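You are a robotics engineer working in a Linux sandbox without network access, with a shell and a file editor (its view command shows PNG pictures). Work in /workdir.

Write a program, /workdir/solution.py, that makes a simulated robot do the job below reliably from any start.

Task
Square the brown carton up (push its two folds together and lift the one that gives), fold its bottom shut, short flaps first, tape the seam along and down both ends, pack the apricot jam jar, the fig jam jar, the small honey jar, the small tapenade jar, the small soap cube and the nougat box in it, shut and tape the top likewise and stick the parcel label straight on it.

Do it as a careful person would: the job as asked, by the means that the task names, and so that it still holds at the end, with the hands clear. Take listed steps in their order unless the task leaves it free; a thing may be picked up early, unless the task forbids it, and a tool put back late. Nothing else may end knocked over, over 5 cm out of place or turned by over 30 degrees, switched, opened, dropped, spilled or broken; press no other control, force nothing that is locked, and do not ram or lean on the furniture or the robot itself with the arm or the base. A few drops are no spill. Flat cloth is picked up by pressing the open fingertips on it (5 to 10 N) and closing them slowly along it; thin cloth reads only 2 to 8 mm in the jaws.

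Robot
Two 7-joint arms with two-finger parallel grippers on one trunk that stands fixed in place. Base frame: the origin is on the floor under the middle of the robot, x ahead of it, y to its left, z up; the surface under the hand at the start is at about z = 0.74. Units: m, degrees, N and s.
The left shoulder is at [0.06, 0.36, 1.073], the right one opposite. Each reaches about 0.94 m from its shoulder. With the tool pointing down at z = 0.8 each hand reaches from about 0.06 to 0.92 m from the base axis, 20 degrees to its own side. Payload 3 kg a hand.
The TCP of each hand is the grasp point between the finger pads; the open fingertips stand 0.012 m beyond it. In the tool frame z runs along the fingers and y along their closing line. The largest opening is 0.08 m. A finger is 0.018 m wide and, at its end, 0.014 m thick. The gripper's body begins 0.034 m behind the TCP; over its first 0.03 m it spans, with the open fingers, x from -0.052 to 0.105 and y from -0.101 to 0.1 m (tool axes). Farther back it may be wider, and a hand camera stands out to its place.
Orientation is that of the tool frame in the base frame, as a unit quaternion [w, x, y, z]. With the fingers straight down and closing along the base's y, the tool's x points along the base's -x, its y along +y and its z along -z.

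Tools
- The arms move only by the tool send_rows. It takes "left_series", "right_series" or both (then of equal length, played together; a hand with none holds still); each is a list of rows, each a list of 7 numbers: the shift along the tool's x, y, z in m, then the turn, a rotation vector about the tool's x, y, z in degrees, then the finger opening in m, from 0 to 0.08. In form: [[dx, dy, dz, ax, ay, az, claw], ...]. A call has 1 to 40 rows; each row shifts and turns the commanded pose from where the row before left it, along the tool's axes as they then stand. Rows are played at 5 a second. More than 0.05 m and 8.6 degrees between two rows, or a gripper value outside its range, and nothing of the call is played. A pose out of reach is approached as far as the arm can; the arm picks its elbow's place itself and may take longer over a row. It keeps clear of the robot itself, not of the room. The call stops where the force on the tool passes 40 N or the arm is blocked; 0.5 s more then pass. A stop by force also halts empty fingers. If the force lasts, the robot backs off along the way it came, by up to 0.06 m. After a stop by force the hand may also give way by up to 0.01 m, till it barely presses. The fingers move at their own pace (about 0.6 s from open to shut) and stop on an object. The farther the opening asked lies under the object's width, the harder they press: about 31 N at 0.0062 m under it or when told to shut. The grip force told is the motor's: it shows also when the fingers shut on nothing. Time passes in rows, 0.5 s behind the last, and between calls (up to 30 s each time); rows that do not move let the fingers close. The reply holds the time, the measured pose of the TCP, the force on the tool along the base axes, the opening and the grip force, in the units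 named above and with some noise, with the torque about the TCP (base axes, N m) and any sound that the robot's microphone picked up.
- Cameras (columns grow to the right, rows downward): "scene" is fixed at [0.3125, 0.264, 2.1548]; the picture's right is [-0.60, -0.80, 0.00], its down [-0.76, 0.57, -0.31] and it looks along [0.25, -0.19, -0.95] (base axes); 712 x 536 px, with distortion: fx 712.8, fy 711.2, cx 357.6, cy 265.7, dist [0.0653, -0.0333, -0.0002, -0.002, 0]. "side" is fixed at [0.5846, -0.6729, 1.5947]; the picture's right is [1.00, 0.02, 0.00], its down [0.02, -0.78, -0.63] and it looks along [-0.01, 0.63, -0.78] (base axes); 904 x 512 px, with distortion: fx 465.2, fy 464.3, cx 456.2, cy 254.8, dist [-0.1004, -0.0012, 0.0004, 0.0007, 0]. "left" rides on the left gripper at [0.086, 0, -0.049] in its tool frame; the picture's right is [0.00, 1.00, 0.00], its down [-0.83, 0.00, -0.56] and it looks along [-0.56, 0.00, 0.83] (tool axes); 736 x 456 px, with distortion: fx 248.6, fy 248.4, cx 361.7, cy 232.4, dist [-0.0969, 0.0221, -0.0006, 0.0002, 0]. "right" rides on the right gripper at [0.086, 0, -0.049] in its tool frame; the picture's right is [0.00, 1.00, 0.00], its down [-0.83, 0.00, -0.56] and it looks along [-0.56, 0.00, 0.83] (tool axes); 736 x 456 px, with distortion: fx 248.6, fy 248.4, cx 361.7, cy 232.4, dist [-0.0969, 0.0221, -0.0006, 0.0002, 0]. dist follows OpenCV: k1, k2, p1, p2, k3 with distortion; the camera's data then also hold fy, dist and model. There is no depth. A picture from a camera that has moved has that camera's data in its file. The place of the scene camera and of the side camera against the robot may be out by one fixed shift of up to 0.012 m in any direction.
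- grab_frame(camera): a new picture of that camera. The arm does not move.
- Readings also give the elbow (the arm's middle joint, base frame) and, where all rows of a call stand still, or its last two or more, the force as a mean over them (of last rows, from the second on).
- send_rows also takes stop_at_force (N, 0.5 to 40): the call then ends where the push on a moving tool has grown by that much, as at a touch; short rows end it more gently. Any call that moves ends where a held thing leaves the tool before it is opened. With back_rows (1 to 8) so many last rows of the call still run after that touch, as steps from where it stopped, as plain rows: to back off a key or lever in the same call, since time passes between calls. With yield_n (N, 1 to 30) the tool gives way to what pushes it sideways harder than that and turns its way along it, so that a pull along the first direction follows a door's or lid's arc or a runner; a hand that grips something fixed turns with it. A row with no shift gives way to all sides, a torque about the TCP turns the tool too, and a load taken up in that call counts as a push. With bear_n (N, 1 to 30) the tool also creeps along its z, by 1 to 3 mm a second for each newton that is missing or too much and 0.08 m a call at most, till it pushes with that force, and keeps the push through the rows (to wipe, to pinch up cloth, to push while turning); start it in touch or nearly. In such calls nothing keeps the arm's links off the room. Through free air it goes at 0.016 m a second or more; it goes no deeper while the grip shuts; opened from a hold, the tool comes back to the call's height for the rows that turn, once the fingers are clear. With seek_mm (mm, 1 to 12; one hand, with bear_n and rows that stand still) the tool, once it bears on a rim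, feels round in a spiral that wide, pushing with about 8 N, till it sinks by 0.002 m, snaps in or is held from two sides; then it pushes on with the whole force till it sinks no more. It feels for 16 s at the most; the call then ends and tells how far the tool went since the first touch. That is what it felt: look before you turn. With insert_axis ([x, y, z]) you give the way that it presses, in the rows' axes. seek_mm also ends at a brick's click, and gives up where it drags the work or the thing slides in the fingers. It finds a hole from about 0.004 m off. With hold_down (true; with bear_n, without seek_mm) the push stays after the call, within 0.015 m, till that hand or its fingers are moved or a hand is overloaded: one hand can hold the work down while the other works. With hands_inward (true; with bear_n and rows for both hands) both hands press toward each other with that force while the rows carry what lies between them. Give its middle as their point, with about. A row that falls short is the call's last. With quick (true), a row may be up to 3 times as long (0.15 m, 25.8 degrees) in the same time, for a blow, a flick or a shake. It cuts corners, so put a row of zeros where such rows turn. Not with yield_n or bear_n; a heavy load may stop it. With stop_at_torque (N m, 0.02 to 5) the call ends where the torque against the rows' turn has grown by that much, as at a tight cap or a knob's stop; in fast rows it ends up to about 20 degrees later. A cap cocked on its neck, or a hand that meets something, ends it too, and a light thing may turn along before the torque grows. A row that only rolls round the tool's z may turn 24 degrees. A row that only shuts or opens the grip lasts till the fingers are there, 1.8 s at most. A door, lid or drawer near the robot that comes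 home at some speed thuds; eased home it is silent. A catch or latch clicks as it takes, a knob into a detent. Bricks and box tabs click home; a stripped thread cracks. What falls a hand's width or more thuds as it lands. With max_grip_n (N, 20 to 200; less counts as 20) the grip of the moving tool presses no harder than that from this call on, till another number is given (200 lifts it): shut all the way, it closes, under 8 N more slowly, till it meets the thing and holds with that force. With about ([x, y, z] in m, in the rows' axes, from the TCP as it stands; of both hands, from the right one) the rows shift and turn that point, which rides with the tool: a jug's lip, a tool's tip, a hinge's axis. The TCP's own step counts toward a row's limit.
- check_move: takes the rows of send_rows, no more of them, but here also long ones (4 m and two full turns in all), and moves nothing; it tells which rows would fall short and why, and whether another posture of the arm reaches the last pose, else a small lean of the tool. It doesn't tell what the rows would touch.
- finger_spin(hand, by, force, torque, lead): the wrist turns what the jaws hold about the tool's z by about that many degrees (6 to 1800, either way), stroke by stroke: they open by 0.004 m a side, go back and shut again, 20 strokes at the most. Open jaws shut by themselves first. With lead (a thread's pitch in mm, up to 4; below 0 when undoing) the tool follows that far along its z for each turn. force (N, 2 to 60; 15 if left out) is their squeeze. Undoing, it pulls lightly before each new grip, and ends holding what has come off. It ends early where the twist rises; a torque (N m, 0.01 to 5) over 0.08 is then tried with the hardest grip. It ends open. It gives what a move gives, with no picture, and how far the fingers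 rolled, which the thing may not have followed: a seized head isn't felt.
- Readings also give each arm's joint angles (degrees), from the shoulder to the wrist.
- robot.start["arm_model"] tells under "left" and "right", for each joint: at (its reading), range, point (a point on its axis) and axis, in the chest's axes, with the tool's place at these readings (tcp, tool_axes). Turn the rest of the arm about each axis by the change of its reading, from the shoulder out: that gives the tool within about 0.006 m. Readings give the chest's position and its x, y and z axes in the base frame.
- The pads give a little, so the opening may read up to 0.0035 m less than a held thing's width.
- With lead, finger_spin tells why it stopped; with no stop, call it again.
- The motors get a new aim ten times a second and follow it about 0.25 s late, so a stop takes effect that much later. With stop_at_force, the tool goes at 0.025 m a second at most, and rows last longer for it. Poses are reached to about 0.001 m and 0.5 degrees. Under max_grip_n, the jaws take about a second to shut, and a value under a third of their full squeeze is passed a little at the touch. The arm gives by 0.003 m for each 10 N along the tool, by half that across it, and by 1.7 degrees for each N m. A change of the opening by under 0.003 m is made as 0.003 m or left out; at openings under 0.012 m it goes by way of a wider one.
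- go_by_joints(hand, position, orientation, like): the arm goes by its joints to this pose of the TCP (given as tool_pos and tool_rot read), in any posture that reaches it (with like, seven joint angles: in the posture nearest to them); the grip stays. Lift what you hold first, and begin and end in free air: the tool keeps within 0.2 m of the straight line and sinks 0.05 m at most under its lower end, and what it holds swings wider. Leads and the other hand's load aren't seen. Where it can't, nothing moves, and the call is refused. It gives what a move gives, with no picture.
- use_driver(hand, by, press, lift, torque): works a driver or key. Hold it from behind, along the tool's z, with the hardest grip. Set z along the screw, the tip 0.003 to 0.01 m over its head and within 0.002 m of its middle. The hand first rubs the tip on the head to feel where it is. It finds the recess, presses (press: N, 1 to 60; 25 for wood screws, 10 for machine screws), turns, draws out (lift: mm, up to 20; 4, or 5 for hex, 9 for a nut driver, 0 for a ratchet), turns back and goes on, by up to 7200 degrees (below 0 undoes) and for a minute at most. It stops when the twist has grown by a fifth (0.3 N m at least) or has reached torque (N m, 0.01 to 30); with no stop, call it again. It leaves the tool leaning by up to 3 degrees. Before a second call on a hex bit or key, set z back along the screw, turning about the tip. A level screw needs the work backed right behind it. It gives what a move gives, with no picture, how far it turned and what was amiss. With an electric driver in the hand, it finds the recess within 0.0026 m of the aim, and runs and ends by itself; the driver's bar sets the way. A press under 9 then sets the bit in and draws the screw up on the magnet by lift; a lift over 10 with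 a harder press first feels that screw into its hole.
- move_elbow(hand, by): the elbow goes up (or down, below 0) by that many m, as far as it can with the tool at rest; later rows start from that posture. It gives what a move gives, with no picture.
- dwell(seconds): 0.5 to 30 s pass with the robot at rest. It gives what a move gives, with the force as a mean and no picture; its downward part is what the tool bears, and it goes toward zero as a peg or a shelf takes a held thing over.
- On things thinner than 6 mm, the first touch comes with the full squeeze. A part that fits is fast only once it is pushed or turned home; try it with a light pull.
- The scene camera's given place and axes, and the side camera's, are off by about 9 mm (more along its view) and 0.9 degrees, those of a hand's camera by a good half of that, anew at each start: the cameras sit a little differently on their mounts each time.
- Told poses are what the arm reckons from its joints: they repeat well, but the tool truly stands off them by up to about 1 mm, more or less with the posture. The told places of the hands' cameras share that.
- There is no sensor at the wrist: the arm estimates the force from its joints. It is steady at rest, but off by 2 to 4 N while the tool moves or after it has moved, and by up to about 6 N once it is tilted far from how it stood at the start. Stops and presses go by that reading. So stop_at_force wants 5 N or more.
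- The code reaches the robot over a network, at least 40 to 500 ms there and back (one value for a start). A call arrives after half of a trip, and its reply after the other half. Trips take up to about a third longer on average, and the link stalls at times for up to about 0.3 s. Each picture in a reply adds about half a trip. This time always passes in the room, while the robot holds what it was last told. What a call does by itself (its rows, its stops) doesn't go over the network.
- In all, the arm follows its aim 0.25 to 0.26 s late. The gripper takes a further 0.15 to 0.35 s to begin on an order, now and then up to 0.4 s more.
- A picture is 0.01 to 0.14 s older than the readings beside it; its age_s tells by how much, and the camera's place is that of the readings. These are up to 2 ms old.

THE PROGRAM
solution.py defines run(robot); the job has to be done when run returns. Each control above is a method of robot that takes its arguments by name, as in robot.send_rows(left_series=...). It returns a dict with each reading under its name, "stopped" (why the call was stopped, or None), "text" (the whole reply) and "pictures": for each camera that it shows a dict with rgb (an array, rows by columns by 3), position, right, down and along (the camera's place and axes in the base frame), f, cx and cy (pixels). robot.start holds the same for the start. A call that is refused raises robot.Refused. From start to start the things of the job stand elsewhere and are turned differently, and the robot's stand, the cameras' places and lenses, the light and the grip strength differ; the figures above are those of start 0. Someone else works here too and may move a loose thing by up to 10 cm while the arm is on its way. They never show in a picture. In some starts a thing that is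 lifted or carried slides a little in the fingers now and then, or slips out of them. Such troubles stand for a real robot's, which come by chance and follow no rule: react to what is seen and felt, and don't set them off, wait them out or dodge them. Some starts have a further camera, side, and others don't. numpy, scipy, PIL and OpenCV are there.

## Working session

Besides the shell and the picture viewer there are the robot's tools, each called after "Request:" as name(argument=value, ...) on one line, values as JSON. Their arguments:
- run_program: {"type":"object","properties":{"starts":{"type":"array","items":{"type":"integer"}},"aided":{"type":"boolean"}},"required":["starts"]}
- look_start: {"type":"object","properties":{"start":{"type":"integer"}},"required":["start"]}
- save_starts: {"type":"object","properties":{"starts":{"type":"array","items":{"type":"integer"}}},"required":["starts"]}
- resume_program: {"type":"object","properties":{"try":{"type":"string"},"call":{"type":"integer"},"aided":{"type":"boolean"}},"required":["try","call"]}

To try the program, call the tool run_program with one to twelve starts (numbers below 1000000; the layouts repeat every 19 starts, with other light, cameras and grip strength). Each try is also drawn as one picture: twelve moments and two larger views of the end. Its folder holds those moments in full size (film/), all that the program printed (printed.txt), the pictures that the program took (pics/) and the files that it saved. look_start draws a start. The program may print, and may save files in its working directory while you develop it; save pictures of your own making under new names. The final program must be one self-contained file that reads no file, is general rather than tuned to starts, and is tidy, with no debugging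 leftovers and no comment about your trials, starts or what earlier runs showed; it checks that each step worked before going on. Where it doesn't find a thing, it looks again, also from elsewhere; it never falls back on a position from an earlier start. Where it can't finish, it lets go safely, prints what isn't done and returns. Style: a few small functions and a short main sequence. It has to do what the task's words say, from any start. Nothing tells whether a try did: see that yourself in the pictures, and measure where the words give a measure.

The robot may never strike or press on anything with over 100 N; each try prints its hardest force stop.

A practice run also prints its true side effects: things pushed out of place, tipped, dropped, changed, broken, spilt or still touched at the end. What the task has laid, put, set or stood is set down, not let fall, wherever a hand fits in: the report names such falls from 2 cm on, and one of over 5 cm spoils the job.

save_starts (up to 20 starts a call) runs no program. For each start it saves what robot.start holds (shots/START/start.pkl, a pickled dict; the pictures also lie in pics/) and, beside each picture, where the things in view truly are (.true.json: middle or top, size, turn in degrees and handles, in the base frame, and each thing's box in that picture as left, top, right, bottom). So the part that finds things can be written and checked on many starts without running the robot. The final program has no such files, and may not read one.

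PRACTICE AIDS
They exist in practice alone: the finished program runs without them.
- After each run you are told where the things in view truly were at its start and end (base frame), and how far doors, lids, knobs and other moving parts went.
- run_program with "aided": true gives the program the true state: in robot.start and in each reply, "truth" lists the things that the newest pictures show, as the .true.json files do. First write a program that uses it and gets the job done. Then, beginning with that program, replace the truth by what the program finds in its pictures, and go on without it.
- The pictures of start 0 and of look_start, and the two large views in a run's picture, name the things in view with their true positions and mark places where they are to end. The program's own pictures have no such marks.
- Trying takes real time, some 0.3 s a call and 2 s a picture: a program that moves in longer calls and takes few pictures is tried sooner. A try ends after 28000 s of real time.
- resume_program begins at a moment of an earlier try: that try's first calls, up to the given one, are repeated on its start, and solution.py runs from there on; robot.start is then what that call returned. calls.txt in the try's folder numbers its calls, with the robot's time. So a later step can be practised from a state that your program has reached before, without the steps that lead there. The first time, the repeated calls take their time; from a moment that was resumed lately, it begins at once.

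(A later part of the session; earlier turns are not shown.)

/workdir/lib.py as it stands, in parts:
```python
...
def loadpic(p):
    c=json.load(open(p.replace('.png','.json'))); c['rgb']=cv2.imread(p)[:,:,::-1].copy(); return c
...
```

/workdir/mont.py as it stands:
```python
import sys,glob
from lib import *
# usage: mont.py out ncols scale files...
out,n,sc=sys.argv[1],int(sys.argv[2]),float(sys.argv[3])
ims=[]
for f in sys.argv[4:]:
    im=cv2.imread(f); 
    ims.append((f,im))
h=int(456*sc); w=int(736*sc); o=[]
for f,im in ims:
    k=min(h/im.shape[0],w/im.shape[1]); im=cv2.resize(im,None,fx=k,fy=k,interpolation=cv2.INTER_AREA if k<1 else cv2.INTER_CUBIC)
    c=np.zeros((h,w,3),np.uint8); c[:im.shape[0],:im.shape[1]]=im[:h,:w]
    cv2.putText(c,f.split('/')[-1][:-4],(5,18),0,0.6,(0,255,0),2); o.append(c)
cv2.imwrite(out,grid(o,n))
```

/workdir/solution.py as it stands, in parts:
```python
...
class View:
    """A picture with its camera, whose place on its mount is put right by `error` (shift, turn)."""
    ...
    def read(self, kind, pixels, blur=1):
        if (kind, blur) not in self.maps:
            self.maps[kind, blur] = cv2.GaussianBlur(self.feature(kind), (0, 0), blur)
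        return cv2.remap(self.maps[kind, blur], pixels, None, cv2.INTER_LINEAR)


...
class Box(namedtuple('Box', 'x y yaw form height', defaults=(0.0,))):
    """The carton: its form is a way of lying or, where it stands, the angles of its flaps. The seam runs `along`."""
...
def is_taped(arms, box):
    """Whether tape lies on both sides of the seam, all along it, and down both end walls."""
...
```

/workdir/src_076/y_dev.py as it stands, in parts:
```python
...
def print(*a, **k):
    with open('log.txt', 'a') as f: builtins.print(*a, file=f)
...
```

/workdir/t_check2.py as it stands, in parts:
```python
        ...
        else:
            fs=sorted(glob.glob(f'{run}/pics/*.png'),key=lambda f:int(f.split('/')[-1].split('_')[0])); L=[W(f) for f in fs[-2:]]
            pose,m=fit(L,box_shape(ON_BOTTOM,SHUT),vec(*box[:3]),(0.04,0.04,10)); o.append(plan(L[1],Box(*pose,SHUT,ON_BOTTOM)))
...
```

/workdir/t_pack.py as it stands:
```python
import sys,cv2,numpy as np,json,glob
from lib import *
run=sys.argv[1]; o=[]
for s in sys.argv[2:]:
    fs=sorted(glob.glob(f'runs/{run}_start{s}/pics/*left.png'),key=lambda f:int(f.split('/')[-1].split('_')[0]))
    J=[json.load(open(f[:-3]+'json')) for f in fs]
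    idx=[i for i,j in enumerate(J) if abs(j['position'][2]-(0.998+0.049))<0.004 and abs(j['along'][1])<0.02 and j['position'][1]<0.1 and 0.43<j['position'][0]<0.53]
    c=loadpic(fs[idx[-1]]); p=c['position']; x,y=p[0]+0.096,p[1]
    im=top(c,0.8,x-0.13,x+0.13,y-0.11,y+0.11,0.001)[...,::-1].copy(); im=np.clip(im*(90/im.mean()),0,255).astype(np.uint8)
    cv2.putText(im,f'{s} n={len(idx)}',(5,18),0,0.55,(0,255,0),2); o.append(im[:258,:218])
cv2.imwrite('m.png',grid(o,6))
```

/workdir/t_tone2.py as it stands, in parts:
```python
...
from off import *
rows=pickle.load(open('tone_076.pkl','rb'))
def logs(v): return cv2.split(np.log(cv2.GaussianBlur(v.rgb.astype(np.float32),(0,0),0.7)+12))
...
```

View /workdir/m.png

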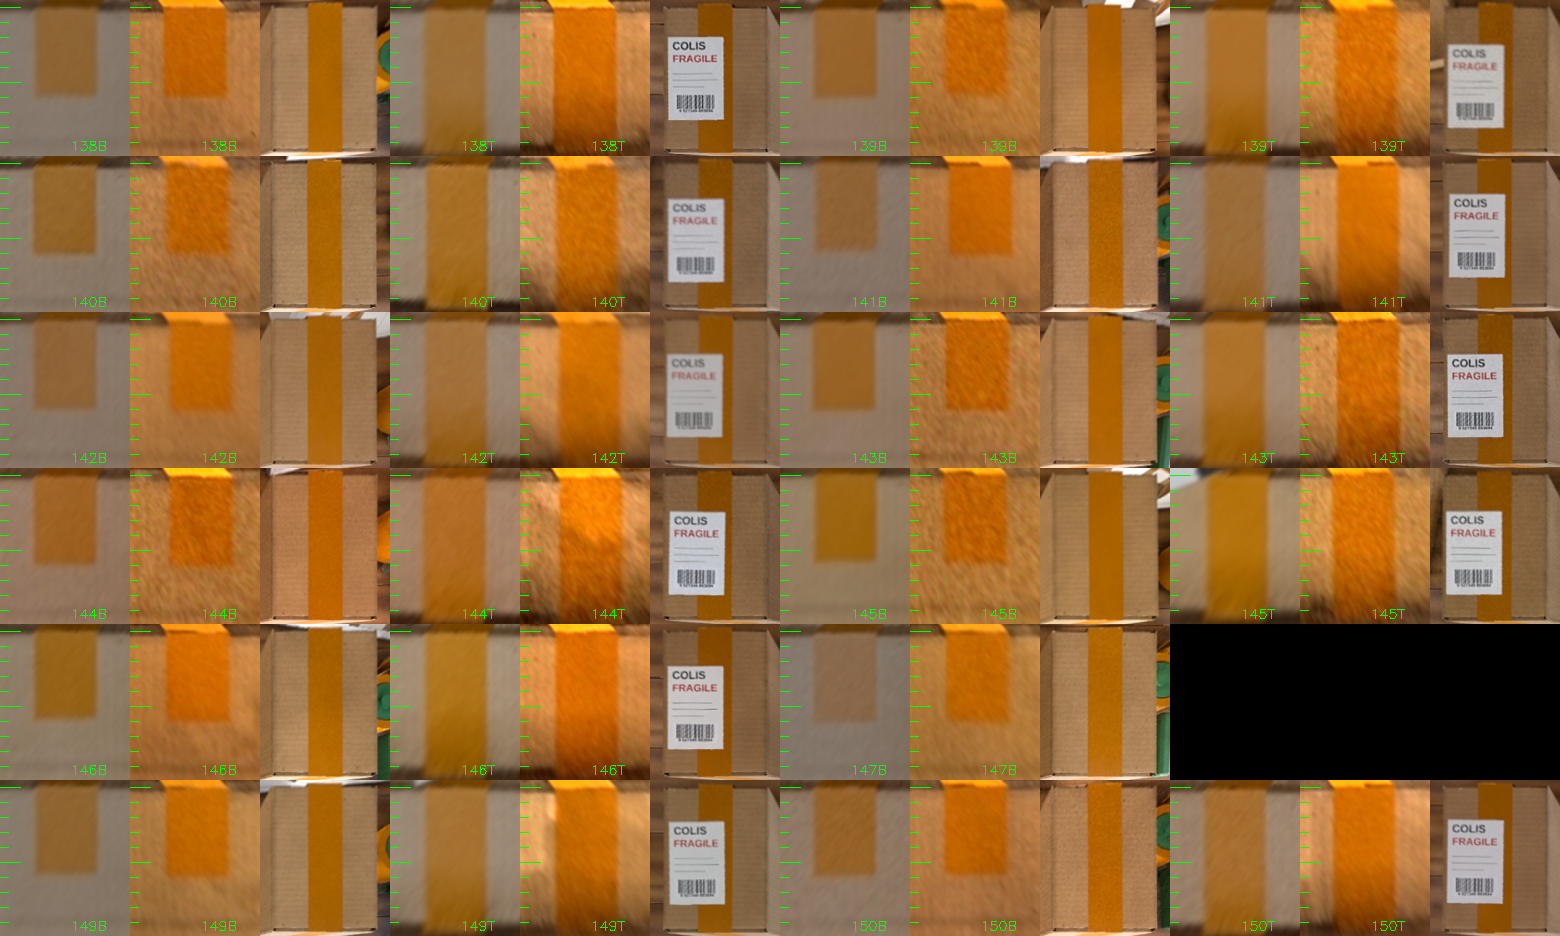

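```bash
cd /workdir; python - <<'E'
import pickle,subprocess,glob
rows=[r for r in pickle.load(open('tone_076.pkl','rb')) if r['run'].endswith('076_start142')]
for r in rows: print(r['top'],[f.split('/')[-1] for f in r['files']])
r=[r for r in rows if r['top']][0]
fs=sorted(glob.glob(r['run']+'/pics/*.png'),key=lambda f:int(f.split('/')[-1].split('_')[0])); i=fs.index(r['files'][0])
subprocess.run(['python','mont.py','v/a.png','3','0.7',*fs[i-5:i+4]])
E
python t_pack.py 076 138 139 140 141 142 143 144 145 146 149 150
```

```text
False ['201_left.png', '202_right.png', '204_left.png', '205_right.png']
True ['454_left.png', '455_right.png', '457_left.png', '458_right.png']
True ['537_left.png', '538_right.png', '540_left.png', '541_right.png']
```

View /workdir/v/a.png

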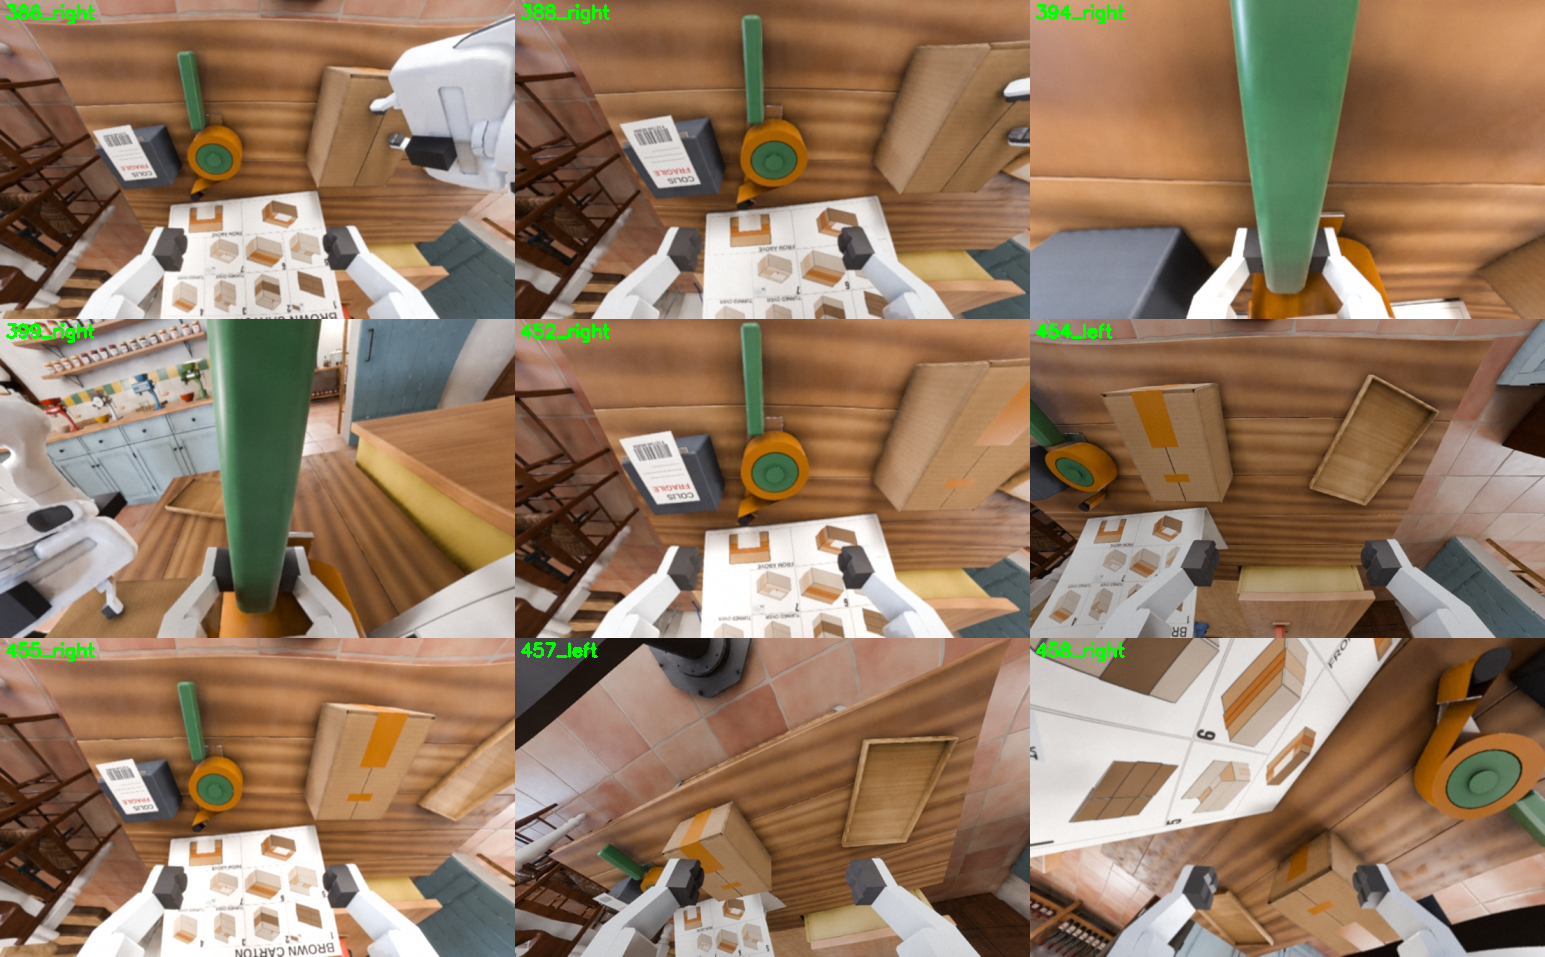

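View /workdir/m.png

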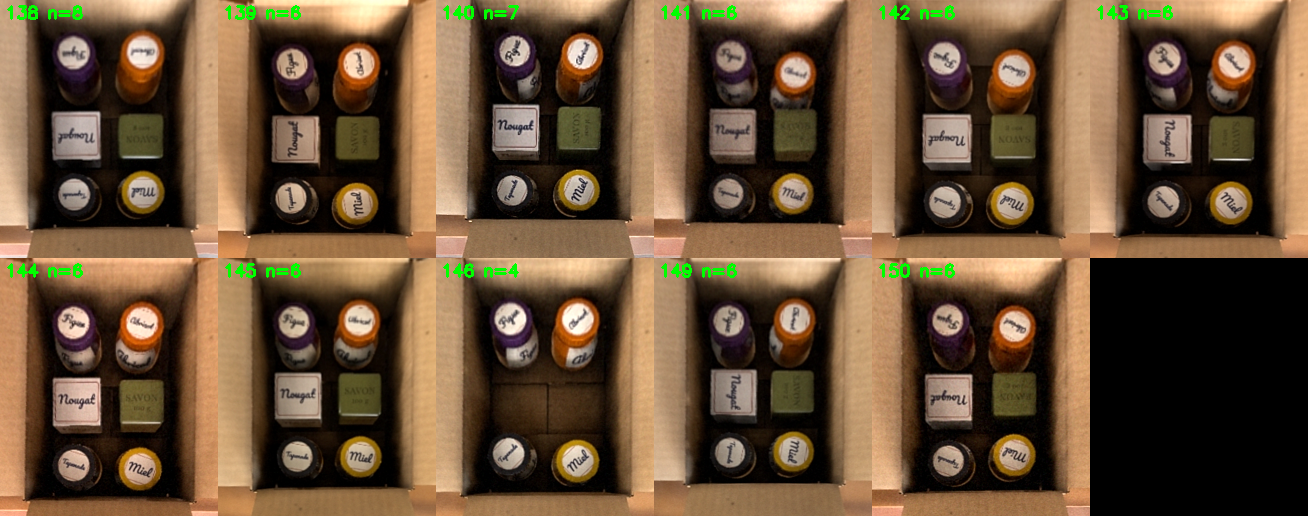

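```bash
cd /workdir; ./B clean; diff solution_076.py solution.py; cp solution.py solution_077.py; rm -rf src_077; cp -r src src_077; cat > t_tone3.py <<'E'
import pickle,numpy as np
from lib import loadpic
exec(open('solution.py').read())
class Fake:
    def __init__(s,r): s.V=[View(loadpic(f),r['err']['left' if 'left' in f.split('/')[-1] else 'right']) for f in r['files']]; s.k=0
    def view(s,h): return s.V[s.k+(h=='right')]
    def move(s,*a): s.k=2
print([(r['run'][5:],r['top']) for r in pickle.load(open('tone_076.pkl','rb')) if not is_taped(Fake(r),Box(*r['box']))])
E
python t_tone3.py
```

```text
UNDEFINED hand in top
UNDEFINED side in top
UNDEFINED form in top
UNDEFINED angle in top
unused ['flat_shape', 'run']
251c251
<         """Per pixel: its likeness to a colour, its 'tone' toward yellow, or an 'edge' as a vector at twice its angle."""
---
>         """Per pixel: its likeness to a colour, its 'tone' toward orange, or an 'edge' as a vector at twice its angle."""
254c254
<             return green - blue
---
>             return red - blue
1193c1193
<         return tone[:, :2] > tone[:, 2:].min(1, keepdims=True) + 0.22
---
>         return tone[:, :2] > tone[:, 2:].min(1, keepdims=True) + 0.12
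[('071_start128', True), ('073_start134', False), ('073_start136', True), ('073_start148', False), ('076_start142', True)]
```

Request:
run_program(starts=[151,152,153,154,155,156,157,158,159,160,161,166])

```text
start 151: the program ran to its end; ended at 1026 s after 417 calls; force stops 0; side effects: none; picture: runs/077_start151/film.png
truly, at the start (base frame, m): brown carton middle [0.612, -0.063, 0.741], turned -89.0 degrees; apricot jam jar middle [0.694, 0.233, 0.774], turned -134.0 degrees; brown carton inside top [0.57, -0.064, 0.813], turned -89.0 degrees; fig jam jar middle [0.636, 0.175, 0.774], turned -134.0 degrees; small honey jar middle [0.754, 0.174, 0.774], turned -134.0 degrees; small tapenade jar middle [0.697, 0.115, 0.774], turned -134.0 degrees; small soap cube middle [0.633, 0.293, 0.767], turned -134.0 degrees; nougat box middle [0.576, 0.234, 0.765], turned -134.0 degrees; parcel label middle [0.659, -0.562, 0.815], turned -84.0 degrees; brown carton back bottom flap middle [0.532, -0.205, 0.75], turned to 0.0 degrees (shut 90.0, open 0.0); brown carton right bottom flap middle [0.537, -0.235, 0.744], turned to -0.0 degrees (shut 90.0, open 0.0); brown carton back wall middle [0.615, -0.203, 0.75], turned to 178.0 degrees (shut 90.0, open 0.0); brown carton front bottom flap middle [0.529, -0.065, 0.741], turned to 0.0 degrees (shut 90.0, open 0.0); goods tray middle [0.665, 0.204, 0.748], turned -134.0 degrees; brown carton left bottom flap middle [0.532, -0.035, 0.747], turned to 0.0 degrees (shut 90.0, open 0.0); brown carton left wall middle [0.611, -0.033, 0.747], turned to 2.0 degrees (shut 90.0, open 0.0)
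truly, at the end (base frame, m): brown carton middle [0.568, -0.011, 0.789], turned 0.0 degrees; brown carton inside top [0.568, -0.082, 0.747], turned 0.0 degrees; fig jam jar middle [0.639, -0.047, 0.775], turned -135.0 degrees; small honey jar middle [0.501, -0.113, 0.775], turned -135.0 degrees; small tapenade jar middle [0.499, -0.046, 0.775], turned -136.0 degrees; small soap cube middle [0.57, -0.114, 0.765], turned -90.0 degrees; nougat box middle [0.57, -0.046, 0.763], turned -90.0 degrees; parcel label middle [0.561, -0.056, 0.838], turned -90.0 degrees; brown carton back top flap middle [0.569, -0.118, 0.836], turned to 90.1 degrees (shut 90.0, open 0.0); brown carton left top flap middle [0.503, -0.082, 0.833], turned to 89.9 degrees (shut 90.0, open 0.0); brown carton back wall middle [0.569, -0.154, 0.789], turned to 90.4 degrees (shut 90.0, open 0.0); brown carton left wall middle [0.467, -0.082, 0.789], turned to 89.6 degrees (shut 90.0, open 0.0); brown carton front top flap middle [0.568, -0.046, 0.836], turned to 90.2 degrees (shut 90.0, open 0.0); brown carton right top flap middle [0.635, -0.082, 0.833], turned to 89.9 degrees (shut 90.0, open 0.0); green tape gun middle [0.593, -0.386, 0.769], turned 10.0 degrees; brown carton left bottom flap middle [0.503, -0.082, 0.745], turned to 89.7 degrees (shut 90.0, open 0.0)
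truly, parts that move: brown carton back bottom flap turns from 90 (shut) to 0 (open) degrees: 0 at the start, -56.3 to 90.3 on the way, 90 at the end; brown carton right bottom flap turns from 90 (shut) to 0 (open) degrees: -0 at the start, -0 to 102.6 on the way, 89.7 at the end; brown carton back wall turns from 90 (shut) to 0 (open) degrees: 178 at the start, 45.7 to 178 on the way, 90.4 at the end; brown carton front bottom flap turns from 90 (shut) to 0 (open) degrees: 0 at the start, -55.8 to 90.3 on the way, 90 at the end; brown carton left bottom flap turns from 90 (shut) to 0 (open) degrees: 0 at the start, 0 to 102.6 on the way, 89.7 at the end; brown carton left wall turns from 90 (shut) to 0 (open) degrees: 2 at the start, 2 to 134.3 on the way, 89.6 at the end; brown carton back top flap turns from 90 (shut) to 0 (open) degrees: 0 at the start, -122.7 to 90.3 on the way, 90.1 at the end; brown carton right top flap turns from 90 (shut) to 0 (open) degrees: -0 at the start, -98.1 to 113.4 on the way, 89.9 at the end

start 152: the program ran to its end; ended at 1282 s after 530 calls; force stops 0; side effects: none; picture: runs/077_start152/film.png
truly, at the start (base frame, m): brown carton middle [0.552, 0.057, 0.741], turned -55.0 degrees; apricot jam jar middle [0.734, 0.365, 0.774], turned -134.0 degrees; brown carton inside top [0.517, 0.033, 0.813], turned -55.0 degrees; fig jam jar middle [0.677, 0.305, 0.774], turned -134.0 degrees; small honey jar middle [0.796, 0.306, 0.774], turned -134.0 degrees; small tapenade jar middle [0.739, 0.247, 0.774], turned -134.0 degrees; small soap cube middle [0.673, 0.423, 0.767], turned -134.0 degrees; nougat box middle [0.616, 0.364, 0.765], turned -134.0 degrees; parcel label middle [0.62, -0.454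, 0.815], turned -99.0 degrees; brown carton back bottom flap middle [0.564, -0.105, 0.75], turned to 0.0 degrees (shut 90.0, open 0.0); brown carton right bottom flap middle [0.584, -0.128, 0.744], turned to -0.0 degrees (shut 90.0, open 0.0); brown carton back wall middle [0.632, -0.058, 0.75], turned to 178.0 degrees (shut 90.0, open 0.0); brown carton right wall middle [0.649, -0.082, 0.744], turned to 2.0 degrees (shut 90.0, open 0.0); green tape gun middle [0.606, -0.292, 0.769], turned -6.0 degrees; brown carton front bottom flap middle [0.484, 0.009, 0.741], turned to 0.0 degrees (shut 90.0, open 0.0); brown carton back top flap middle [0.7, -0.01, 0.75], turned to 0.0 degrees (shut 90.0, open 0.0)
truly, at the end (base frame, m): brown carton middle [0.569, 0.05, 0.789], turned 1.0 degrees; apricot jam jar middle [0.639, -0.05, 0.775], turned -135.0 degrees; brown carton inside top [0.57, -0.021, 0.747], turned 1.0 degrees; fig jam jar middle [0.639, 0.015, 0.775], turned -135.0 degrees; small honey jar middle [0.5, -0.049, 0.775], turned -135.0 degrees; small tapenade jar middle [0.5, 0.013, 0.775], turned 135.0 degrees; small soap cube middle [0.57, -0.053, 0.765], turned -90.0 degrees; nougat box middle [0.57, 0.016, 0.763], turned -89.0 degrees; parcel label middle [0.568, 0.004, 0.838], turned -89.0 degrees; brown carton back top flap middle [0.568, -0.057, 0.836], turned to 89.9 degrees (shut 90.0, open 0.0); brown carton left top flap middle [0.503, -0.023, 0.833], turned to 89.7 degrees (shut 90.0, open 0.0); green tape gun middle [0.61, -0.287, 0.769], turned -2.0 degrees; brown carton back wall middle [0.569, -0.093, 0.789], turned to 89.3 degrees (shut 90.0, open 0.0); brown carton front top flap middle [0.57, 0.015, 0.836], turned to 90.0 degrees (shut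 90.0, open 0.0); brown carton left wall middle [0.467, -0.023, 0.789], turned to 90.7 degrees (shut 90.0, open 0.0); brown carton right top flap middle [0.635, -0.02, 0.833], turned to 89.7 degrees (shut 90.0, open 0.0)
truly, parts that move: brown carton back bottom flap turns from 90 (shut) to 0 (open) degrees: 0 at the start, -57 to 90.3 on the way, 90 at the end; brown carton right bottom flap turns from 90 (shut) to 0 (open) degrees: -0 at the start, -0 to 102.8 on the way, 89.7 at the end; brown carton back wall turns from 90 (shut) to 0 (open) degrees: 178 at the start, 45.4 to 178 on the way, 89.3 at the end; brown carton right wall turns from 90 (shut) to 0 (open) degrees: 2 at the start, 2 to 134.6 on the way, 90.7 at the end; brown carton front bottom flap turns from 90 (shut) to 0 (open) degrees: 0 at the start, -56.8 to 90.3 on the way, 90 at the end; brown carton back top flap turns from 90 (shut) to 0 (open) degrees: 0 at the start, -123.5 to 90.3 on the way, 89.9 at the end; brown carton left top flap turns from 90 (shut) to 0 (open) degrees: 0 at the start, -98.5 to 114 on the way, 89.7 at the end; brown carton left wall turns from 90 (shut) to 0 (open) degrees: 2 at the start, 2 to 105.5 on the way, 90.7 at the end
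Trouble: stopped in row 12 (right hand): the held thing left the tool; the commanded pose is now the measured one
Trouble: stopped in row 5 (left hand): the held thing left the tool; the commanded pose is now the measured one

start 153: the program ran to its end; ended at 1637 s after 691 calls; force stops 1, the hardest at 40 N; side effects: none; picture: runs/077_start153/film.png
truly, at the start (base frame, m): brown carton middle [0.616, -0.018, 0.741], turned -71.0 degrees; apricot jam jar middle [0.778, 0.273, 0.774], turned -89.0 degrees; brown carton inside top [0.576, -0.032, 0.813], turned -71.0 degrees; fig jam jar middle [0.779, 0.191, 0.774], turned -89.0 degrees; small honey jar middle [0.863, 0.274, 0.774], turned -89.0 degrees; small tapenade jar middle [0.864, 0.192, 0.774], turned -89.0 degrees; small soap cube middle [0.693, 0.272, 0.767], turned -89.0 degrees; nougat box middle [0.694, 0.19, 0.765], turned -89.0 degrees; parcel label middle [0.74, -0.507, 0.815], turned -87.0 degrees; brown carton back bottom flap middle [0.582, -0.178, 0.75], turned to 0.0 degrees (shut 90.0, open 0.0); brown carton back wall middle [0.66, -0.151, 0.75], turned to 178.0 degrees (shut 90.0, open 0.0); brown carton right bottom flap middle [0.595, -0.205, 0.744], turned to -0.0 degrees (shut 90.0, open 0.0); brown carton front bottom flap middle [0.537, -0.045, 0.741], turned to 0.0 degrees (shut 90.0, open 0.0); green tape gun middle [0.664, -0.318, 0.769], turned 1.0 degrees; brown carton back top flap middle [0.739, -0.124, 0.75], turned to 0.0 degrees (shut 90.0, open 0.0); brown carton left bottom flap middle [0.531, -0.015, 0.747], turned to 0.0 degrees (shut 90.0, open 0.0)
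truly, at the end (base frame, m): brown carton middle [0.573, 0.039, 0.789], turned -1.0 degrees; apricot jam jar middle [0.64, -0.066, 0.775], turned -90.0 degrees; brown carton inside top [0.571, -0.032, 0.747], turned -1.0 degrees; fig jam jar middle [0.642, 0.003, 0.775], turned -90.0 degrees; small honey jar middle [0.503, -0.061, 0.775], turned -91.0 degrees; small tapenade jar middle [0.498, 0.008, 0.775], turned -90.0 degrees; small soap cube middle [0.573, -0.065, 0.765], turned -91.0 degrees; nougat box middle [0.575, 0.005, 0.763], turned -91.0 degrees; parcel label middle [0.714, -0.517, 0.815], turned -44.0 degrees; brown carton front top flap middle [0.572, 0.004, 0.836], turned to 90.2 degrees (shut 90.0, open 0.0); brown carton back top flap middle [0.571, -0.069, 0.836], turned to 90.2 degrees (shut 90.0, open 0.0); brown carton left top flap middle [0.506, -0.031, 0.833], turned to 89.9 degrees (shut 90.0, open 0.0); brown carton back wall middle [0.571, -0.104, 0.789], turned to 90.4 degrees (shut 90.0, open 0.0); brown carton right top flap middle [0.638, -0.034, 0.833], turned to 89.9 degrees (shut 90.0, open 0.0); brown carton left wall middle [0.47, -0.03, 0.789], turned to 89.6 degrees (shut 90.0, open 0.0); green tape gun middle [0.667, -0.311, 0.769], turned 4.0 degrees
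truly, parts that move: brown carton back bottom flap turns from 90 (shut) to 0 (open) degrees: 0 at the start, -55.9 to 90.3 on the way, 90 at the end; brown carton back wall turns from 90 (shut) to 0 (open) degrees: 178 at the start, 46.7 to 178 on the way, 90.4 at the end; brown carton right bottom flap turns from 90 (shut) to 0 (open) degrees: -0 at the start, -0 to 102.8 on the way, 89.7 at the end; brown carton front bottom flap turns from 90 (shut) to 0 (open) degrees: 0 at the start, -55.9 to 90.3 on the way, 90 at the end; brown carton back top flap turns from 90 (shut) to 0 (open) degrees: 0 at the start, -123.5 to 90.3 on the way, 90.2 at the end; brown carton left bottom flap turns from 90 (shut) to 0 (open) degrees: 0 at the start, 0 to 102.7 on the way, 89.7 at the end; brown carton right top flap turns from 90 (shut) to 0 (open) degrees: -0 at the start, -97 to 111.5 on the way, 89.9 at the end; brown carton left wall turns from 90 (shut) to 0 (open) degrees: 2 at the start, 2 to 133.3 on the way, 89.6 at the end
Trouble: the tape gun is caught
Trouble: it found no way there; nothing moved
Trouble: a pose was out of reach
Trouble: stopped in row 5 (right hand): the force on the tool passed its limit at 40 N (the readings are from after the stop); the commanded pose is now the measured one
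Stopped, as the label does not lie straight on the carton. Not done: stick the label on; take the hands clear

start 154: the program ran to its end; ended at 918 s after 395 calls; force stops 0; side effects: none; picture: runs/077_start154/film.png
truly, at the start (base frame, m): brown carton middle [0.615, 0.085, 0.741], turned -81.0 degrees; apricot jam jar middle [0.789, 0.38, 0.774], turned -174.0 degrees; brown carton inside top [0.573, 0.078, 0.813], turned -81.0 degrees; fig jam jar middle [0.707, 0.371, 0.774], turned -174.0 degrees; small honey jar middle [0.798, 0.296, 0.774], turned -174.0 degrees; small tapenade jar middle [0.717, 0.287, 0.774], turned -174.0 degrees; small soap cube middle [0.779, 0.465, 0.767], turned -174.0 degrees; nougat box middle [0.698, 0.456, 0.765], turned -174.0 degrees; parcel label middle [0.714, -0.402, 0.815], turned -87.0 degrees; brown carton back bottom flap middle [0.556, -0.066, 0.75], turned to 0.0 degrees (shut 90.0, open 0.0); brown carton back wall middle [0.637, -0.053, 0.75], turned to 178.0 degrees (shut 90.0, open 0.0); brown carton front bottom flap middle [0.533, 0.072, 0.741], turned to 0.0 degrees (shut 90.0, open 0.0); brown carton left bottom flap middle [0.531, 0.102, 0.747], turned to 0.0 degrees (shut 90.0, open 0.0); brown carton left wall middle [0.61, 0.115, 0.747], turned to 2.0 degrees (shut 90.0, open 0.0); brown carton back top flap middle [0.719, -0.04, 0.75], turned to 0.0 degrees (shut 90.0, open 0.0); green tape gun middle [0.674, -0.233, 0.769], turned 6.0 degrees
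truly, at the end (base frame, m): brown carton middle [0.575, 0.061, 0.789], turned -1.0 degrees; apricot jam jar middle [0.644, -0.042, 0.775], turned -173.0 degrees; brown carton inside top [0.573, -0.01, 0.747], turned -1.0 degrees; fig jam jar middle [0.646, 0.024, 0.775], turned -173.0 degrees; small honey jar middle [0.507, -0.04, 0.775], turned -174.0 degrees; small tapenade jar middle [0.507, 0.026, 0.775], turned -173.0 degrees; small soap cube middle [0.576, -0.042, 0.765], turned 179.0 degrees; nougat box middle [0.577, 0.025, 0.763], turned 179.0 degrees; parcel label middle [0.567, 0.015, 0.838], turned -90.0 degrees; brown carton back top flap middle [0.574, -0.047, 0.836], turned to 90.1 degrees (shut 90.0, open 0.0); brown carton left top flap middle [0.508, -0.009, 0.833], turned to 89.9 degrees (shut 90.0, open 0.0); brown carton back wall middle [0.573, -0.082, 0.789], turned to 90.8 degrees (shut 90.0, open 0.0); brown carton front top flap middle [0.574, 0.026, 0.836], turned to 90.3 degrees (shut 90.0, open 0.0); brown carton left wall middle [0.472, -0.009, 0.789], turned to 89.2 degrees (shut 90.0, open 0.0); green tape gun middle [0.676, -0.228, 0.769], turned 8.0 degrees; brown carton right top flap middle [0.64, -0.012, 0.833], turned to 89.9 degrees (shut 90.0, open 0.0)
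truly, parts that move: brown carton back bottom flap turns from 90 (shut) to 0 (open) degrees: 0 at the start, -57.7 to 90.3 on the way, 90 at the end; brown carton back wall turns from 90 (shut) to 0 (open) degrees: 178 at the start, 45 to 178 on the way, 90.8 at the end; brown carton front bottom flap turns from 90 (shut) to 0 (open) degrees: 0 at the start, -57.1 to 90.3 on the way, 90 at the end; brown carton left bottom flap turns from 90 (shut) to 0 (open) degrees: 0 at the start, 0 to 102.6 on the way, 89.7 at the end; brown carton left wall turns from 90 (shut) to 0 (open) degrees: 2 at the start, 2 to 135 on the way, 89.2 at the end; brown carton back top flap turns from 90 (shut) to 0 (open) degrees: 0 at the start, -123 to 90.3 on the way, 90.1 at the end; brown carton left top flap turns from 90 (shut) to 0 (open) degrees: 0 at the start, -99.1 to 110.1 on the way, 89.9 at the end; brown carton right bottom flap turns from 90 (shut) to 0 (open) degrees: -0 at the start, -0 to 102.8 on the way, 89.7 at the end

start 155: the program ran to its end; ended at 1139 s after 454 calls; force stops 0; side effects: none; picture: runs/077_start155/film.png
truly, at the start (base frame, m): brown carton middle [0.666, -0.041, 0.741], turned -123.0 degrees; apricot jam jar middle [0.661, 0.257, 0.774], turned -179.0 degrees; brown carton inside top [0.631, -0.018, 0.813], turned -123.0 degrees; fig jam jar middle [0.579, 0.255, 0.774], turned -179.0 degrees; small honey jar middle [0.663, 0.172, 0.774], turned -179.0 degrees; small tapenade jar middle [0.581, 0.17, 0.774], turned -179.0 degrees; small soap cube middle [0.659, 0.342, 0.767], turned -179.0 degrees; nougat box middle [0.578, 0.34, 0.765], turned -179.0 degrees; parcel label middle [0.689, -0.509, 0.815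], turned -92.0 degrees; brown carton back top flap middle [0.659, -0.203, 0.75], turned to 0.0 degrees (shut 90.0, open 0.0); brown carton back wall middle [0.59, -0.158, 0.75], turned to 178.0 degrees (shut 90.0, open 0.0); brown carton right top flap middle [0.64, -0.227, 0.744], turned to -0.0 degrees (shut 90.0, open 0.0); brown carton right wall middle [0.573, -0.183, 0.744], turned to 2.0 degrees (shut 90.0, open 0.0); green tape gun middle [0.671, -0.344, 0.769], turned -1.0 degrees; brown carton back bottom flap middle [0.52, -0.113, 0.75], turned to 0.0 degrees (shut 90.0, open 0.0); brown carton right bottom flap middle [0.506, -0.14, 0.744], turned to -0.0 degrees (shut 90.0, open 0.0)
truly, at the end (base frame, m): brown carton middle [0.574, 0.02, 0.789], turned -1.0 degrees; apricot jam jar middle [0.643, -0.081, 0.775], turned 179.0 degrees; brown carton inside top [0.573, -0.051, 0.747], turned -1.0 degrees; fig jam jar middle [0.643, -0.016, 0.775], turned -179.0 degrees; small honey jar middle [0.506, -0.08, 0.775], turned -174.0 degrees; small tapenade jar middle [0.509, -0.015, 0.775], turned -175.0 degrees; small soap cube middle [0.575, -0.081, 0.765], turned 180.0 degrees; nougat box middle [0.574, -0.014, 0.763], turned 89.0 degrees; parcel label middle [0.566, -0.024, 0.838], turned -91.0 degrees; brown carton back top flap middle [0.573, -0.087, 0.836], turned to 90.1 degrees (shut 90.0, open 0.0); brown carton left top flap middle [0.507, -0.05, 0.833], turned to 89.9 degrees (shut 90.0, open 0.0); brown carton back wall middle [0.573, -0.123, 0.789], turned to 90.5 degrees (shut 90.0, open 0.0); brown carton left wall middle [0.472, -0.05, 0.789], turned to 89.5 degrees (shut 90.0, open 0.0); goods tray middle [0.62, 0.256, 0.748], turned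 -179.0 degrees; brown carton front top flap middle [0.573, -0.015, 0.836], turned to 90.2 degrees (shut 90.0, open 0.0); brown carton right top flap middle [0.639, -0.052, 0.833], turned to 89.9 degrees (shut 90.0, open 0.0)
truly, parts that move: brown carton back top flap turns from 90 (shut) to 0 (open) degrees: 0 at the start, -123.4 to 90.3 on the way, 90.1 at the end; brown carton back wall turns from 90 (shut) to 0 (open) degrees: 178 at the start, 46.2 to 178 on the way, 90.5 at the end; brown carton right top flap turns from 90 (shut) to 0 (open) degrees: -0 at the start, -99.2 to 113.2 on the way, 89.9 at the end; brown carton right wall turns from 90 (shut) to 0 (open) degrees: 2 at the start, 2 to 133.8 on the way, 89.5 at the end; brown carton back bottom flap turns from 90 (shut) to 0 (open) degrees: 0 at the start, -57.8 to 90.3 on the way, 90 at the end; brown carton right bottom flap turns from 90 (shut) to 0 (open) degrees: -0 at the start, -0 to 103 on the way, 89.7 at the end; brown carton left bottom flap turns from 90 (shut) to 0 (open) degrees: 0 at the start, 0 to 102.5 on the way, 89.7 at the end; brown carton front bottom flap turns from 90 (shut) to 0 (open) degrees: 0 at the start, -56.2 to 90.4 on the way, 90 at the end
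Trouble: the fingers did not find the nougat box

start 156: the program ran to its end; ended at 942 s after 407 calls; force stops 0; side effects: none; picture: runs/077_start156/film.png
truly, at the start (base frame, m): brown carton middle [0.647, 0.027, 0.741], turned -119.0 degrees; apricot jam jar middle [0.744, 0.284, 0.774], turned 93.0 degrees; brown carton inside top [0.61, 0.047, 0.813], turned -119.0 degrees; fig jam jar middle [0.74, 0.366, 0.774], turned 93.0 degrees; small honey jar middle [0.66, 0.279, 0.774], turned 93.0 degrees; small tapenade jar middle [0.655, 0.361, 0.774], turned 93.0 degrees; small soap cube middle [0.829, 0.288, 0.767], turned 93.0 degrees; nougat box middle [0.825, 0.37, 0.765], turned 93.0 degrees; parcel label middle [0.67, -0.513, 0.815], turned -89.0 degrees; brown carton back top flap middle [0.653, -0.136, 0.75], turned to 0.0 degrees (shut 90.0, open 0.0); brown carton back wall middle [0.58, -0.096, 0.75], turned to 178.0 degrees (shut 90.0, open 0.0); green tape gun middle [0.674, -0.336, 0.769], turned -4.0 degrees; brown carton back bottom flap middle [0.507, -0.056, 0.75], turned to 0.0 degrees (shut 90.0, open 0.0); brown carton right bottom flap middle [0.496, -0.084, 0.744], turned to -0.0 degrees (shut 90.0, open 0.0); goods tray middle [0.742, 0.325, 0.748], turned 93.0 degrees; brown carton front top flap middle [0.72, -0.013, 0.741], turned to 0.0 degrees (shut 90.0, open 0.0)
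truly, at the end (base frame, m): brown carton middle [0.571, 0.052, 0.789], turned 0.0 degrees; apricot jam jar middle [0.639, -0.05, 0.775], turned 95.0 degrees; brown carton inside top [0.57, -0.019, 0.747], turned 0.0 degrees; fig jam jar middle [0.639, 0.017, 0.775], turned 94.0 degrees; small honey jar middle [0.503, -0.05, 0.775], turned 93.0 degrees; small tapenade jar middle [0.506, 0.016, 0.775], turned 94.0 degrees; small soap cube middle [0.57, -0.054, 0.765], turned 93.0 degrees; nougat box middle [0.57, 0.017, 0.763], turned 90.0 degrees; parcel label middle [0.563, 0.007, 0.838], turned -90.0 degrees; brown carton back top flap middle [0.571, -0.055, 0.836], turned to 90.1 degrees (shut 90.0, open 0.0); brown carton left top flap middle [0.505, -0.019, 0.833], turned to 89.9 degrees (shut 90.0, open 0.0); brown carton back wall middle [0.571, -0.091, 0.789], turned to 90.5 degrees (shut 90.0, open 0.0); brown carton front top flap middle [0.57, 0.017, 0.836], turned to 90.3 degrees (shut 90.0, open 0.0); brown carton left wall middle [0.469, -0.019, 0.789], turned to 89.5 degrees (shut 90.0, open 0.0); green tape gun middle [0.674, -0.331, 0.769], turned -2.0 degrees; brown carton right top flap middle [0.637, -0.02, 0.833], turned to 89.9 degrees (shut 90.0, open 0.0)
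truly, parts that move: brown carton back top flap turns from 90 (shut) to 0 (open) degrees: 0 at the start, -123.5 to 90.3 on the way, 90.1 at the end; brown carton back wall turns from 90 (shut) to 0 (open) degrees: 178 at the start, 46 to 178 on the way, 90.5 at the end; brown carton back bottom flap turns from 90 (shut) to 0 (open) degrees: 0 at the start, -56.8 to 90.3 on the way, 90 at the end; brown carton right bottom flap turns from 90 (shut) to 0 (open) degrees: -0 at the start, -0 to 102.7 on the way, 89.7 at the end; brown carton front top flap turns from 90 (shut) to 0 (open) degrees: 0 at the start, -146.6 to 90.3 on the way, 90.3 at the end; brown carton left bottom flap turns from 90 (shut) to 0 (open) degrees: 0 at the start, 0 to 102.5 on the way, 89.7 at the end; brown carton front bottom flap turns from 90 (shut) to 0 (open) degrees: 0 at the start, -57.3 to 90.3 on the way, 90 at the end; brown carton right wall turns from 90 (shut) to 0 (open) degrees: 2 at the start, 2 to 89.7 on the way, 89.5 at the end

start 157: the program ran to its end; ended at 921 s after 404 calls; force stops 0; side effects: none; picture: runs/077_start157/film.png
truly, at the start (base frame, m): brown carton middle [0.607, 0.107, 0.741], turned -69.0 degrees; apricot jam jar middle [0.794, 0.37, 0.774], turned 91.0 degrees; brown carton inside top [0.568, 0.092, 0.813], turned -69.0 degrees; fig jam jar middle [0.792, 0.452, 0.774], turned 91.0 degrees; small honey jar middle [0.709, 0.368, 0.774], turned 91.0 degrees; small tapenade jar middle [0.707, 0.45, 0.774], turned 91.0 degrees; small soap cube middle [0.879, 0.372, 0.767], turned 91.0 degrees; nougat box middle [0.877, 0.454, 0.765], turned 91.0 degrees; parcel label middle [0.733, -0.415, 0.815], turned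 -88.0 degrees; brown carton back bottom flap middle [0.579, -0.053, 0.75], turned to 0.0 degrees (shut 90.0, open 0.0); brown carton back wall middle [0.657, -0.024, 0.75], turned to 178.0 degrees (shut 90.0, open 0.0); green tape gun middle [0.647, -0.262, 0.769], turned 2.0 degrees; brown carton back top flap middle [0.734, 0.005, 0.75], turned to 0.0 degrees (shut 90.0, open 0.0); brown carton front bottom flap middle [0.53, 0.078, 0.741], turned to 0.0 degrees (shut 90.0, open 0.0); brown carton left bottom flap middle [0.522, 0.107, 0.747], turned to 0.0 degrees (shut 90.0, open 0.0); brown carton left wall middle [0.597, 0.135, 0.747], turned to 2.0 degrees (shut 90.0, open 0.0)
truly, at the end (base frame, m): brown carton middle [0.567, 0.052, 0.789], turned 0.0 degrees; apricot jam jar middle [0.629, -0.049, 0.775], turned 94.0 degrees; brown carton inside top [0.567, -0.02, 0.747], turned 0.0 degrees; fig jam jar middle [0.635, 0.017, 0.775], turned 92.0 degrees; small honey jar middle [0.498, -0.051, 0.775], turned 91.0 degrees; small tapenade jar middle [0.498, 0.016, 0.775], turned 93.0 degrees; small soap cube middle [0.564, -0.052, 0.765], turned 90.0 degrees; nougat box middle [0.563, 0.017, 0.763], turned 91.0 degrees; parcel label middle [0.56, 0.008, 0.838], turned -90.0 degrees; brown carton back top flap middle [0.568, -0.056, 0.836], turned to 90.1 degrees (shut 90.0, open 0.0); brown carton left top flap middle [0.501, -0.02, 0.833], turned to 89.9 degrees (shut 90.0, open 0.0); brown carton back wall middle [0.568, -0.091, 0.789], turned to 90.5 degrees (shut 90.0, open 0.0); brown carton front top flap middle [0.567, 0.016, 0.836], turned to 90.2 degrees (shut 90.0, open 0.0); green tape gun middle [0.641, -0.258, 0.769], turned 4.0 degrees; brown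 carton left wall middle [0.466, -0.02, 0.789], turned to 89.5 degrees (shut 90.0, open 0.0); brown carton right top flap middle [0.633, -0.02, 0.833], turned to 89.9 degrees (shut 90.0, open 0.0)
truly, parts that move: brown carton back bottom flap turns from 90 (shut) to 0 (open) degrees: 0 at the start, -56.1 to 90.3 on the way, 90 at the end; brown carton back wall turns from 90 (shut) to 0 (open) degrees: 178 at the start, 45.7 to 178 on the way, 90.5 at the end; brown carton back top flap turns from 90 (shut) to 0 (open) degrees: 0 at the start, -123.6 to 90.3 on the way, 90.1 at the end; brown carton front bottom flap turns from 90 (shut) to 0 (open) degrees: 0 at the start, -57.3 to 90.3 on the way, 90 at the end; brown carton left bottom flap turns from 90 (shut) to 0 (open) degrees: 0 at the start, 0 to 102.7 on the way, 89.7 at the end; brown carton left wall turns from 90 (shut) to 0 (open) degrees: 2 at the start, 2 to 134.3 on the way, 89.5 at the end; brown carton left top flap turns from 90 (shut) to 0 (open) degrees: 0 at the start, -98 to 114.7 on the way, 89.9 at the end; brown carton front top flap turns from 90 (shut) to 0 (open) degrees: 0 at the start, -143.9 to 90.3 on the way, 90.2 at the end

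start 158: the program ran to its end; ended at 1062 s after 398 calls; force stops 0; side effects: none; picture: runs/077_start158/film.png
truly, at the start (base frame, m): brown carton middle [0.562, -0.103, 0.741], turned -71.0 degrees; apricot jam jar middle [0.667, 0.182, 0.774], turned 12.0 degrees; brown carton inside top [0.523, -0.117, 0.813], turned -71.0 degrees; fig jam jar middle [0.747, 0.199, 0.774], turned 12.0 degrees; small honey jar middle [0.649, 0.265, 0.774], turned 12.0 degrees; small tapenade jar middle [0.729, 0.282, 0.774], turned 12.0 degrees; small soap cube middle [0.685, 0.099, 0.767], turned 12.0 degrees; nougat box middle [0.765, 0.116, 0.765], turned 12.0 degrees; parcel label middle [0.653, -0.568, 0.815], turned -73.0 degrees; goods tray middle [0.707, 0.191, 0.748], turned 12.0 degrees; brown carton back bottom flap middle [0.53, -0.262, 0.75], turned to 0.0 degrees (shut 90.0, open 0.0); brown carton back wall middle [0.608, -0.235, 0.75], turned to 178.0 degrees (shut 90.0, open 0.0); brown carton front bottom flap middle [0.484, -0.13, 0.741], turned to 0.0 degrees (shut 90.0, open 0.0); brown carton left bottom flap middle [0.477, -0.101, 0.747], turned to 0.0 degrees (shut 90.0, open 0.0); brown carton back top flap middle [0.687, -0.208, 0.75], turned to 0.0 degrees (shut 90.0, open 0.0); green tape gun middle [0.603, -0.398, 0.769], turned 1.0 degrees
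truly, at the end (base frame, m): brown carton middle [0.573, -0.01, 0.789], turned 0.0 degrees; apricot jam jar middle [0.641, -0.112, 0.775], turned 9.0 degrees; brown carton inside top [0.572, -0.082, 0.747], turned 0.0 degrees; fig jam jar middle [0.642, -0.046, 0.775], turned 10.0 degrees; small honey jar middle [0.504, -0.111, 0.775], turned 10.0 degrees; small tapenade jar middle [0.507, -0.045, 0.775], turned 10.0 degrees; small soap cube middle [0.573, -0.114, 0.765], turned -1.0 degrees; nougat box middle [0.575, -0.046, 0.763], turned -1.0 degrees; parcel label middle [0.57, -0.055, 0.838], turned -90.0 degrees; brown carton back top flap middle [0.572, -0.118, 0.836], turned to 90.1 degrees (shut 90.0, open 0.0); brown carton left top flap middle [0.506, -0.081, 0.833], turned to 89.9 degrees (shut 90.0, open 0.0); brown carton back wall middle [0.572, -0.153, 0.789], turned to 90.1 degrees (shut 90.0, open 0.0); brown carton left wall middle [0.471, -0.081, 0.789], turned to 89.9 degrees (shut 90.0, open 0.0); brown carton front top flap middle [0.573, -0.046, 0.836], turned to 90.2 degrees (shut 90.0, open 0.0); brown carton right top flap middle [0.639, -0.082, 0.833], turned to 89.9 degrees (shut 90.0, open 0.0); green tape gun middle [0.604, -0.398, 0.769], turned 3.0 degrees
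truly, parts that move: brown carton back bottom flap turns from 90 (shut) to 0 (open) degrees: 0 at the start, -57.3 to 90.3 on the way, 90 at the end; brown carton back wall turns from 90 (shut) to 0 (open) degrees: 178 at the start, 46.2 to 178 on the way, 90.1 at the end; brown carton front bottom flap turns from 90 (shut) to 0 (open) degrees: 0 at the start, -56.4 to 90.4 on the way, 90 at the end; brown carton left bottom flap turns from 90 (shut) to 0 (open) degrees: 0 at the start, 0 to 102.6 on the way, 89.7 at the end; brown carton back top flap turns from 90 (shut) to 0 (open) degrees: 0 at the start, -123.3 to 90.3 on the way, 90.1 at the end; brown carton left wall turns from 90 (shut) to 0 (open) degrees: 2 at the start, 2 to 133.8 on the way, 89.9 at the end; brown carton right top flap turns from 90 (shut) to 0 (open) degrees: -0 at the start, -99.1 to 114.5 on the way, 89.9 at the end; brown carton front top flap turns from 90 (shut) to 0 (open) degrees: 0 at the start, -146.1 to 90.3 on the way, 90.2 at the end

start 159: the program ran to its end; ended at 937 s after 398 calls; force stops 0; side effects: none; picture: runs/077_start159/film.png
truly, at the start (base frame, m): brown carton middle [0.631, 0.037, 0.741], turned -103.0 degrees; apricot jam jar middle [0.714, 0.342, 0.774], turned -22.0 degrees; brown carton inside top [0.59, 0.047, 0.813], turned -103.0 degrees; fig jam jar middle [0.79, 0.312, 0.774], turned -22.0 degrees; small honey jar middle [0.746, 0.421, 0.774], turned -22.0 degrees; small tapenade jar middle [0.822, 0.39, 0.774], turned -22.0 degrees; small soap cube middle [0.682, 0.264, 0.767], turned -22.0 degrees; nougat box middle [0.758, 0.233, 0.765], turned -22.0 degrees; parcel label middle [0.714, -0.51, 0.815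], turned -90.0 degrees; brown carton back bottom flap middle [0.518, -0.08, 0.75], turned to 0.0 degrees (shut 90.0, open 0.0); brown carton right bottom flap middle [0.514, -0.11, 0.744], turned to -0.0 degrees (shut 90.0, open 0.0); brown carton back wall middle [0.599, -0.099, 0.75], turned to 178.0 degrees (shut 90.0, open 0.0); brown carton front bottom flap middle [0.55, 0.056, 0.741], turned to 0.0 degrees (shut 90.0, open 0.0); brown carton right wall middle [0.592, -0.129, 0.744], turned to 2.0 degrees (shut 90.0, open 0.0); brown carton left bottom flap middle [0.56, 0.084, 0.747], turned to 0.0 degrees (shut 90.0, open 0.0); goods tray middle [0.752, 0.327, 0.748], turned -22.0 degrees
truly, at the end (base frame, m): brown carton middle [0.569, 0.049, 0.789], turned 0.0 degrees; apricot jam jar middle [0.639, -0.052, 0.775], turned -21.0 degrees; brown carton inside top [0.569, -0.022, 0.747], turned 0.0 degrees; fig jam jar middle [0.638, 0.014, 0.775], turned -21.0 degrees; small honey jar middle [0.501, -0.053, 0.775], turned -22.0 degrees; small tapenade jar middle [0.501, 0.013, 0.775], turned -22.0 degrees; small soap cube middle [0.569, -0.054, 0.765], turned 1.0 degrees; nougat box middle [0.569, 0.012, 0.763], turned 1.0 degrees; parcel label middle [0.559, 0.004, 0.838], turned -91.0 degrees; brown carton back top flap middle [0.57, -0.059, 0.836], turned to 90.1 degrees (shut 90.0, open 0.0); brown carton left top flap middle [0.503, -0.023, 0.833], turned to 89.9 degrees (shut 90.0, open 0.0); brown carton back wall middle [0.57, -0.094, 0.789], turned to 90.4 degrees (shut 90.0, open 0.0); brown carton front top flap middle [0.569, 0.014, 0.836], turned to 90.2 degrees (shut 90.0, open 0.0); brown carton left wall middle [0.468, -0.023, 0.789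], turned to 89.6 degrees (shut 90.0, open 0.0); green tape gun middle [0.661, -0.351, 0.769], turned 2.0 degrees; brown carton right top flap middle [0.636, -0.022, 0.833], turned to 89.9 degrees (shut 90.0, open 0.0)
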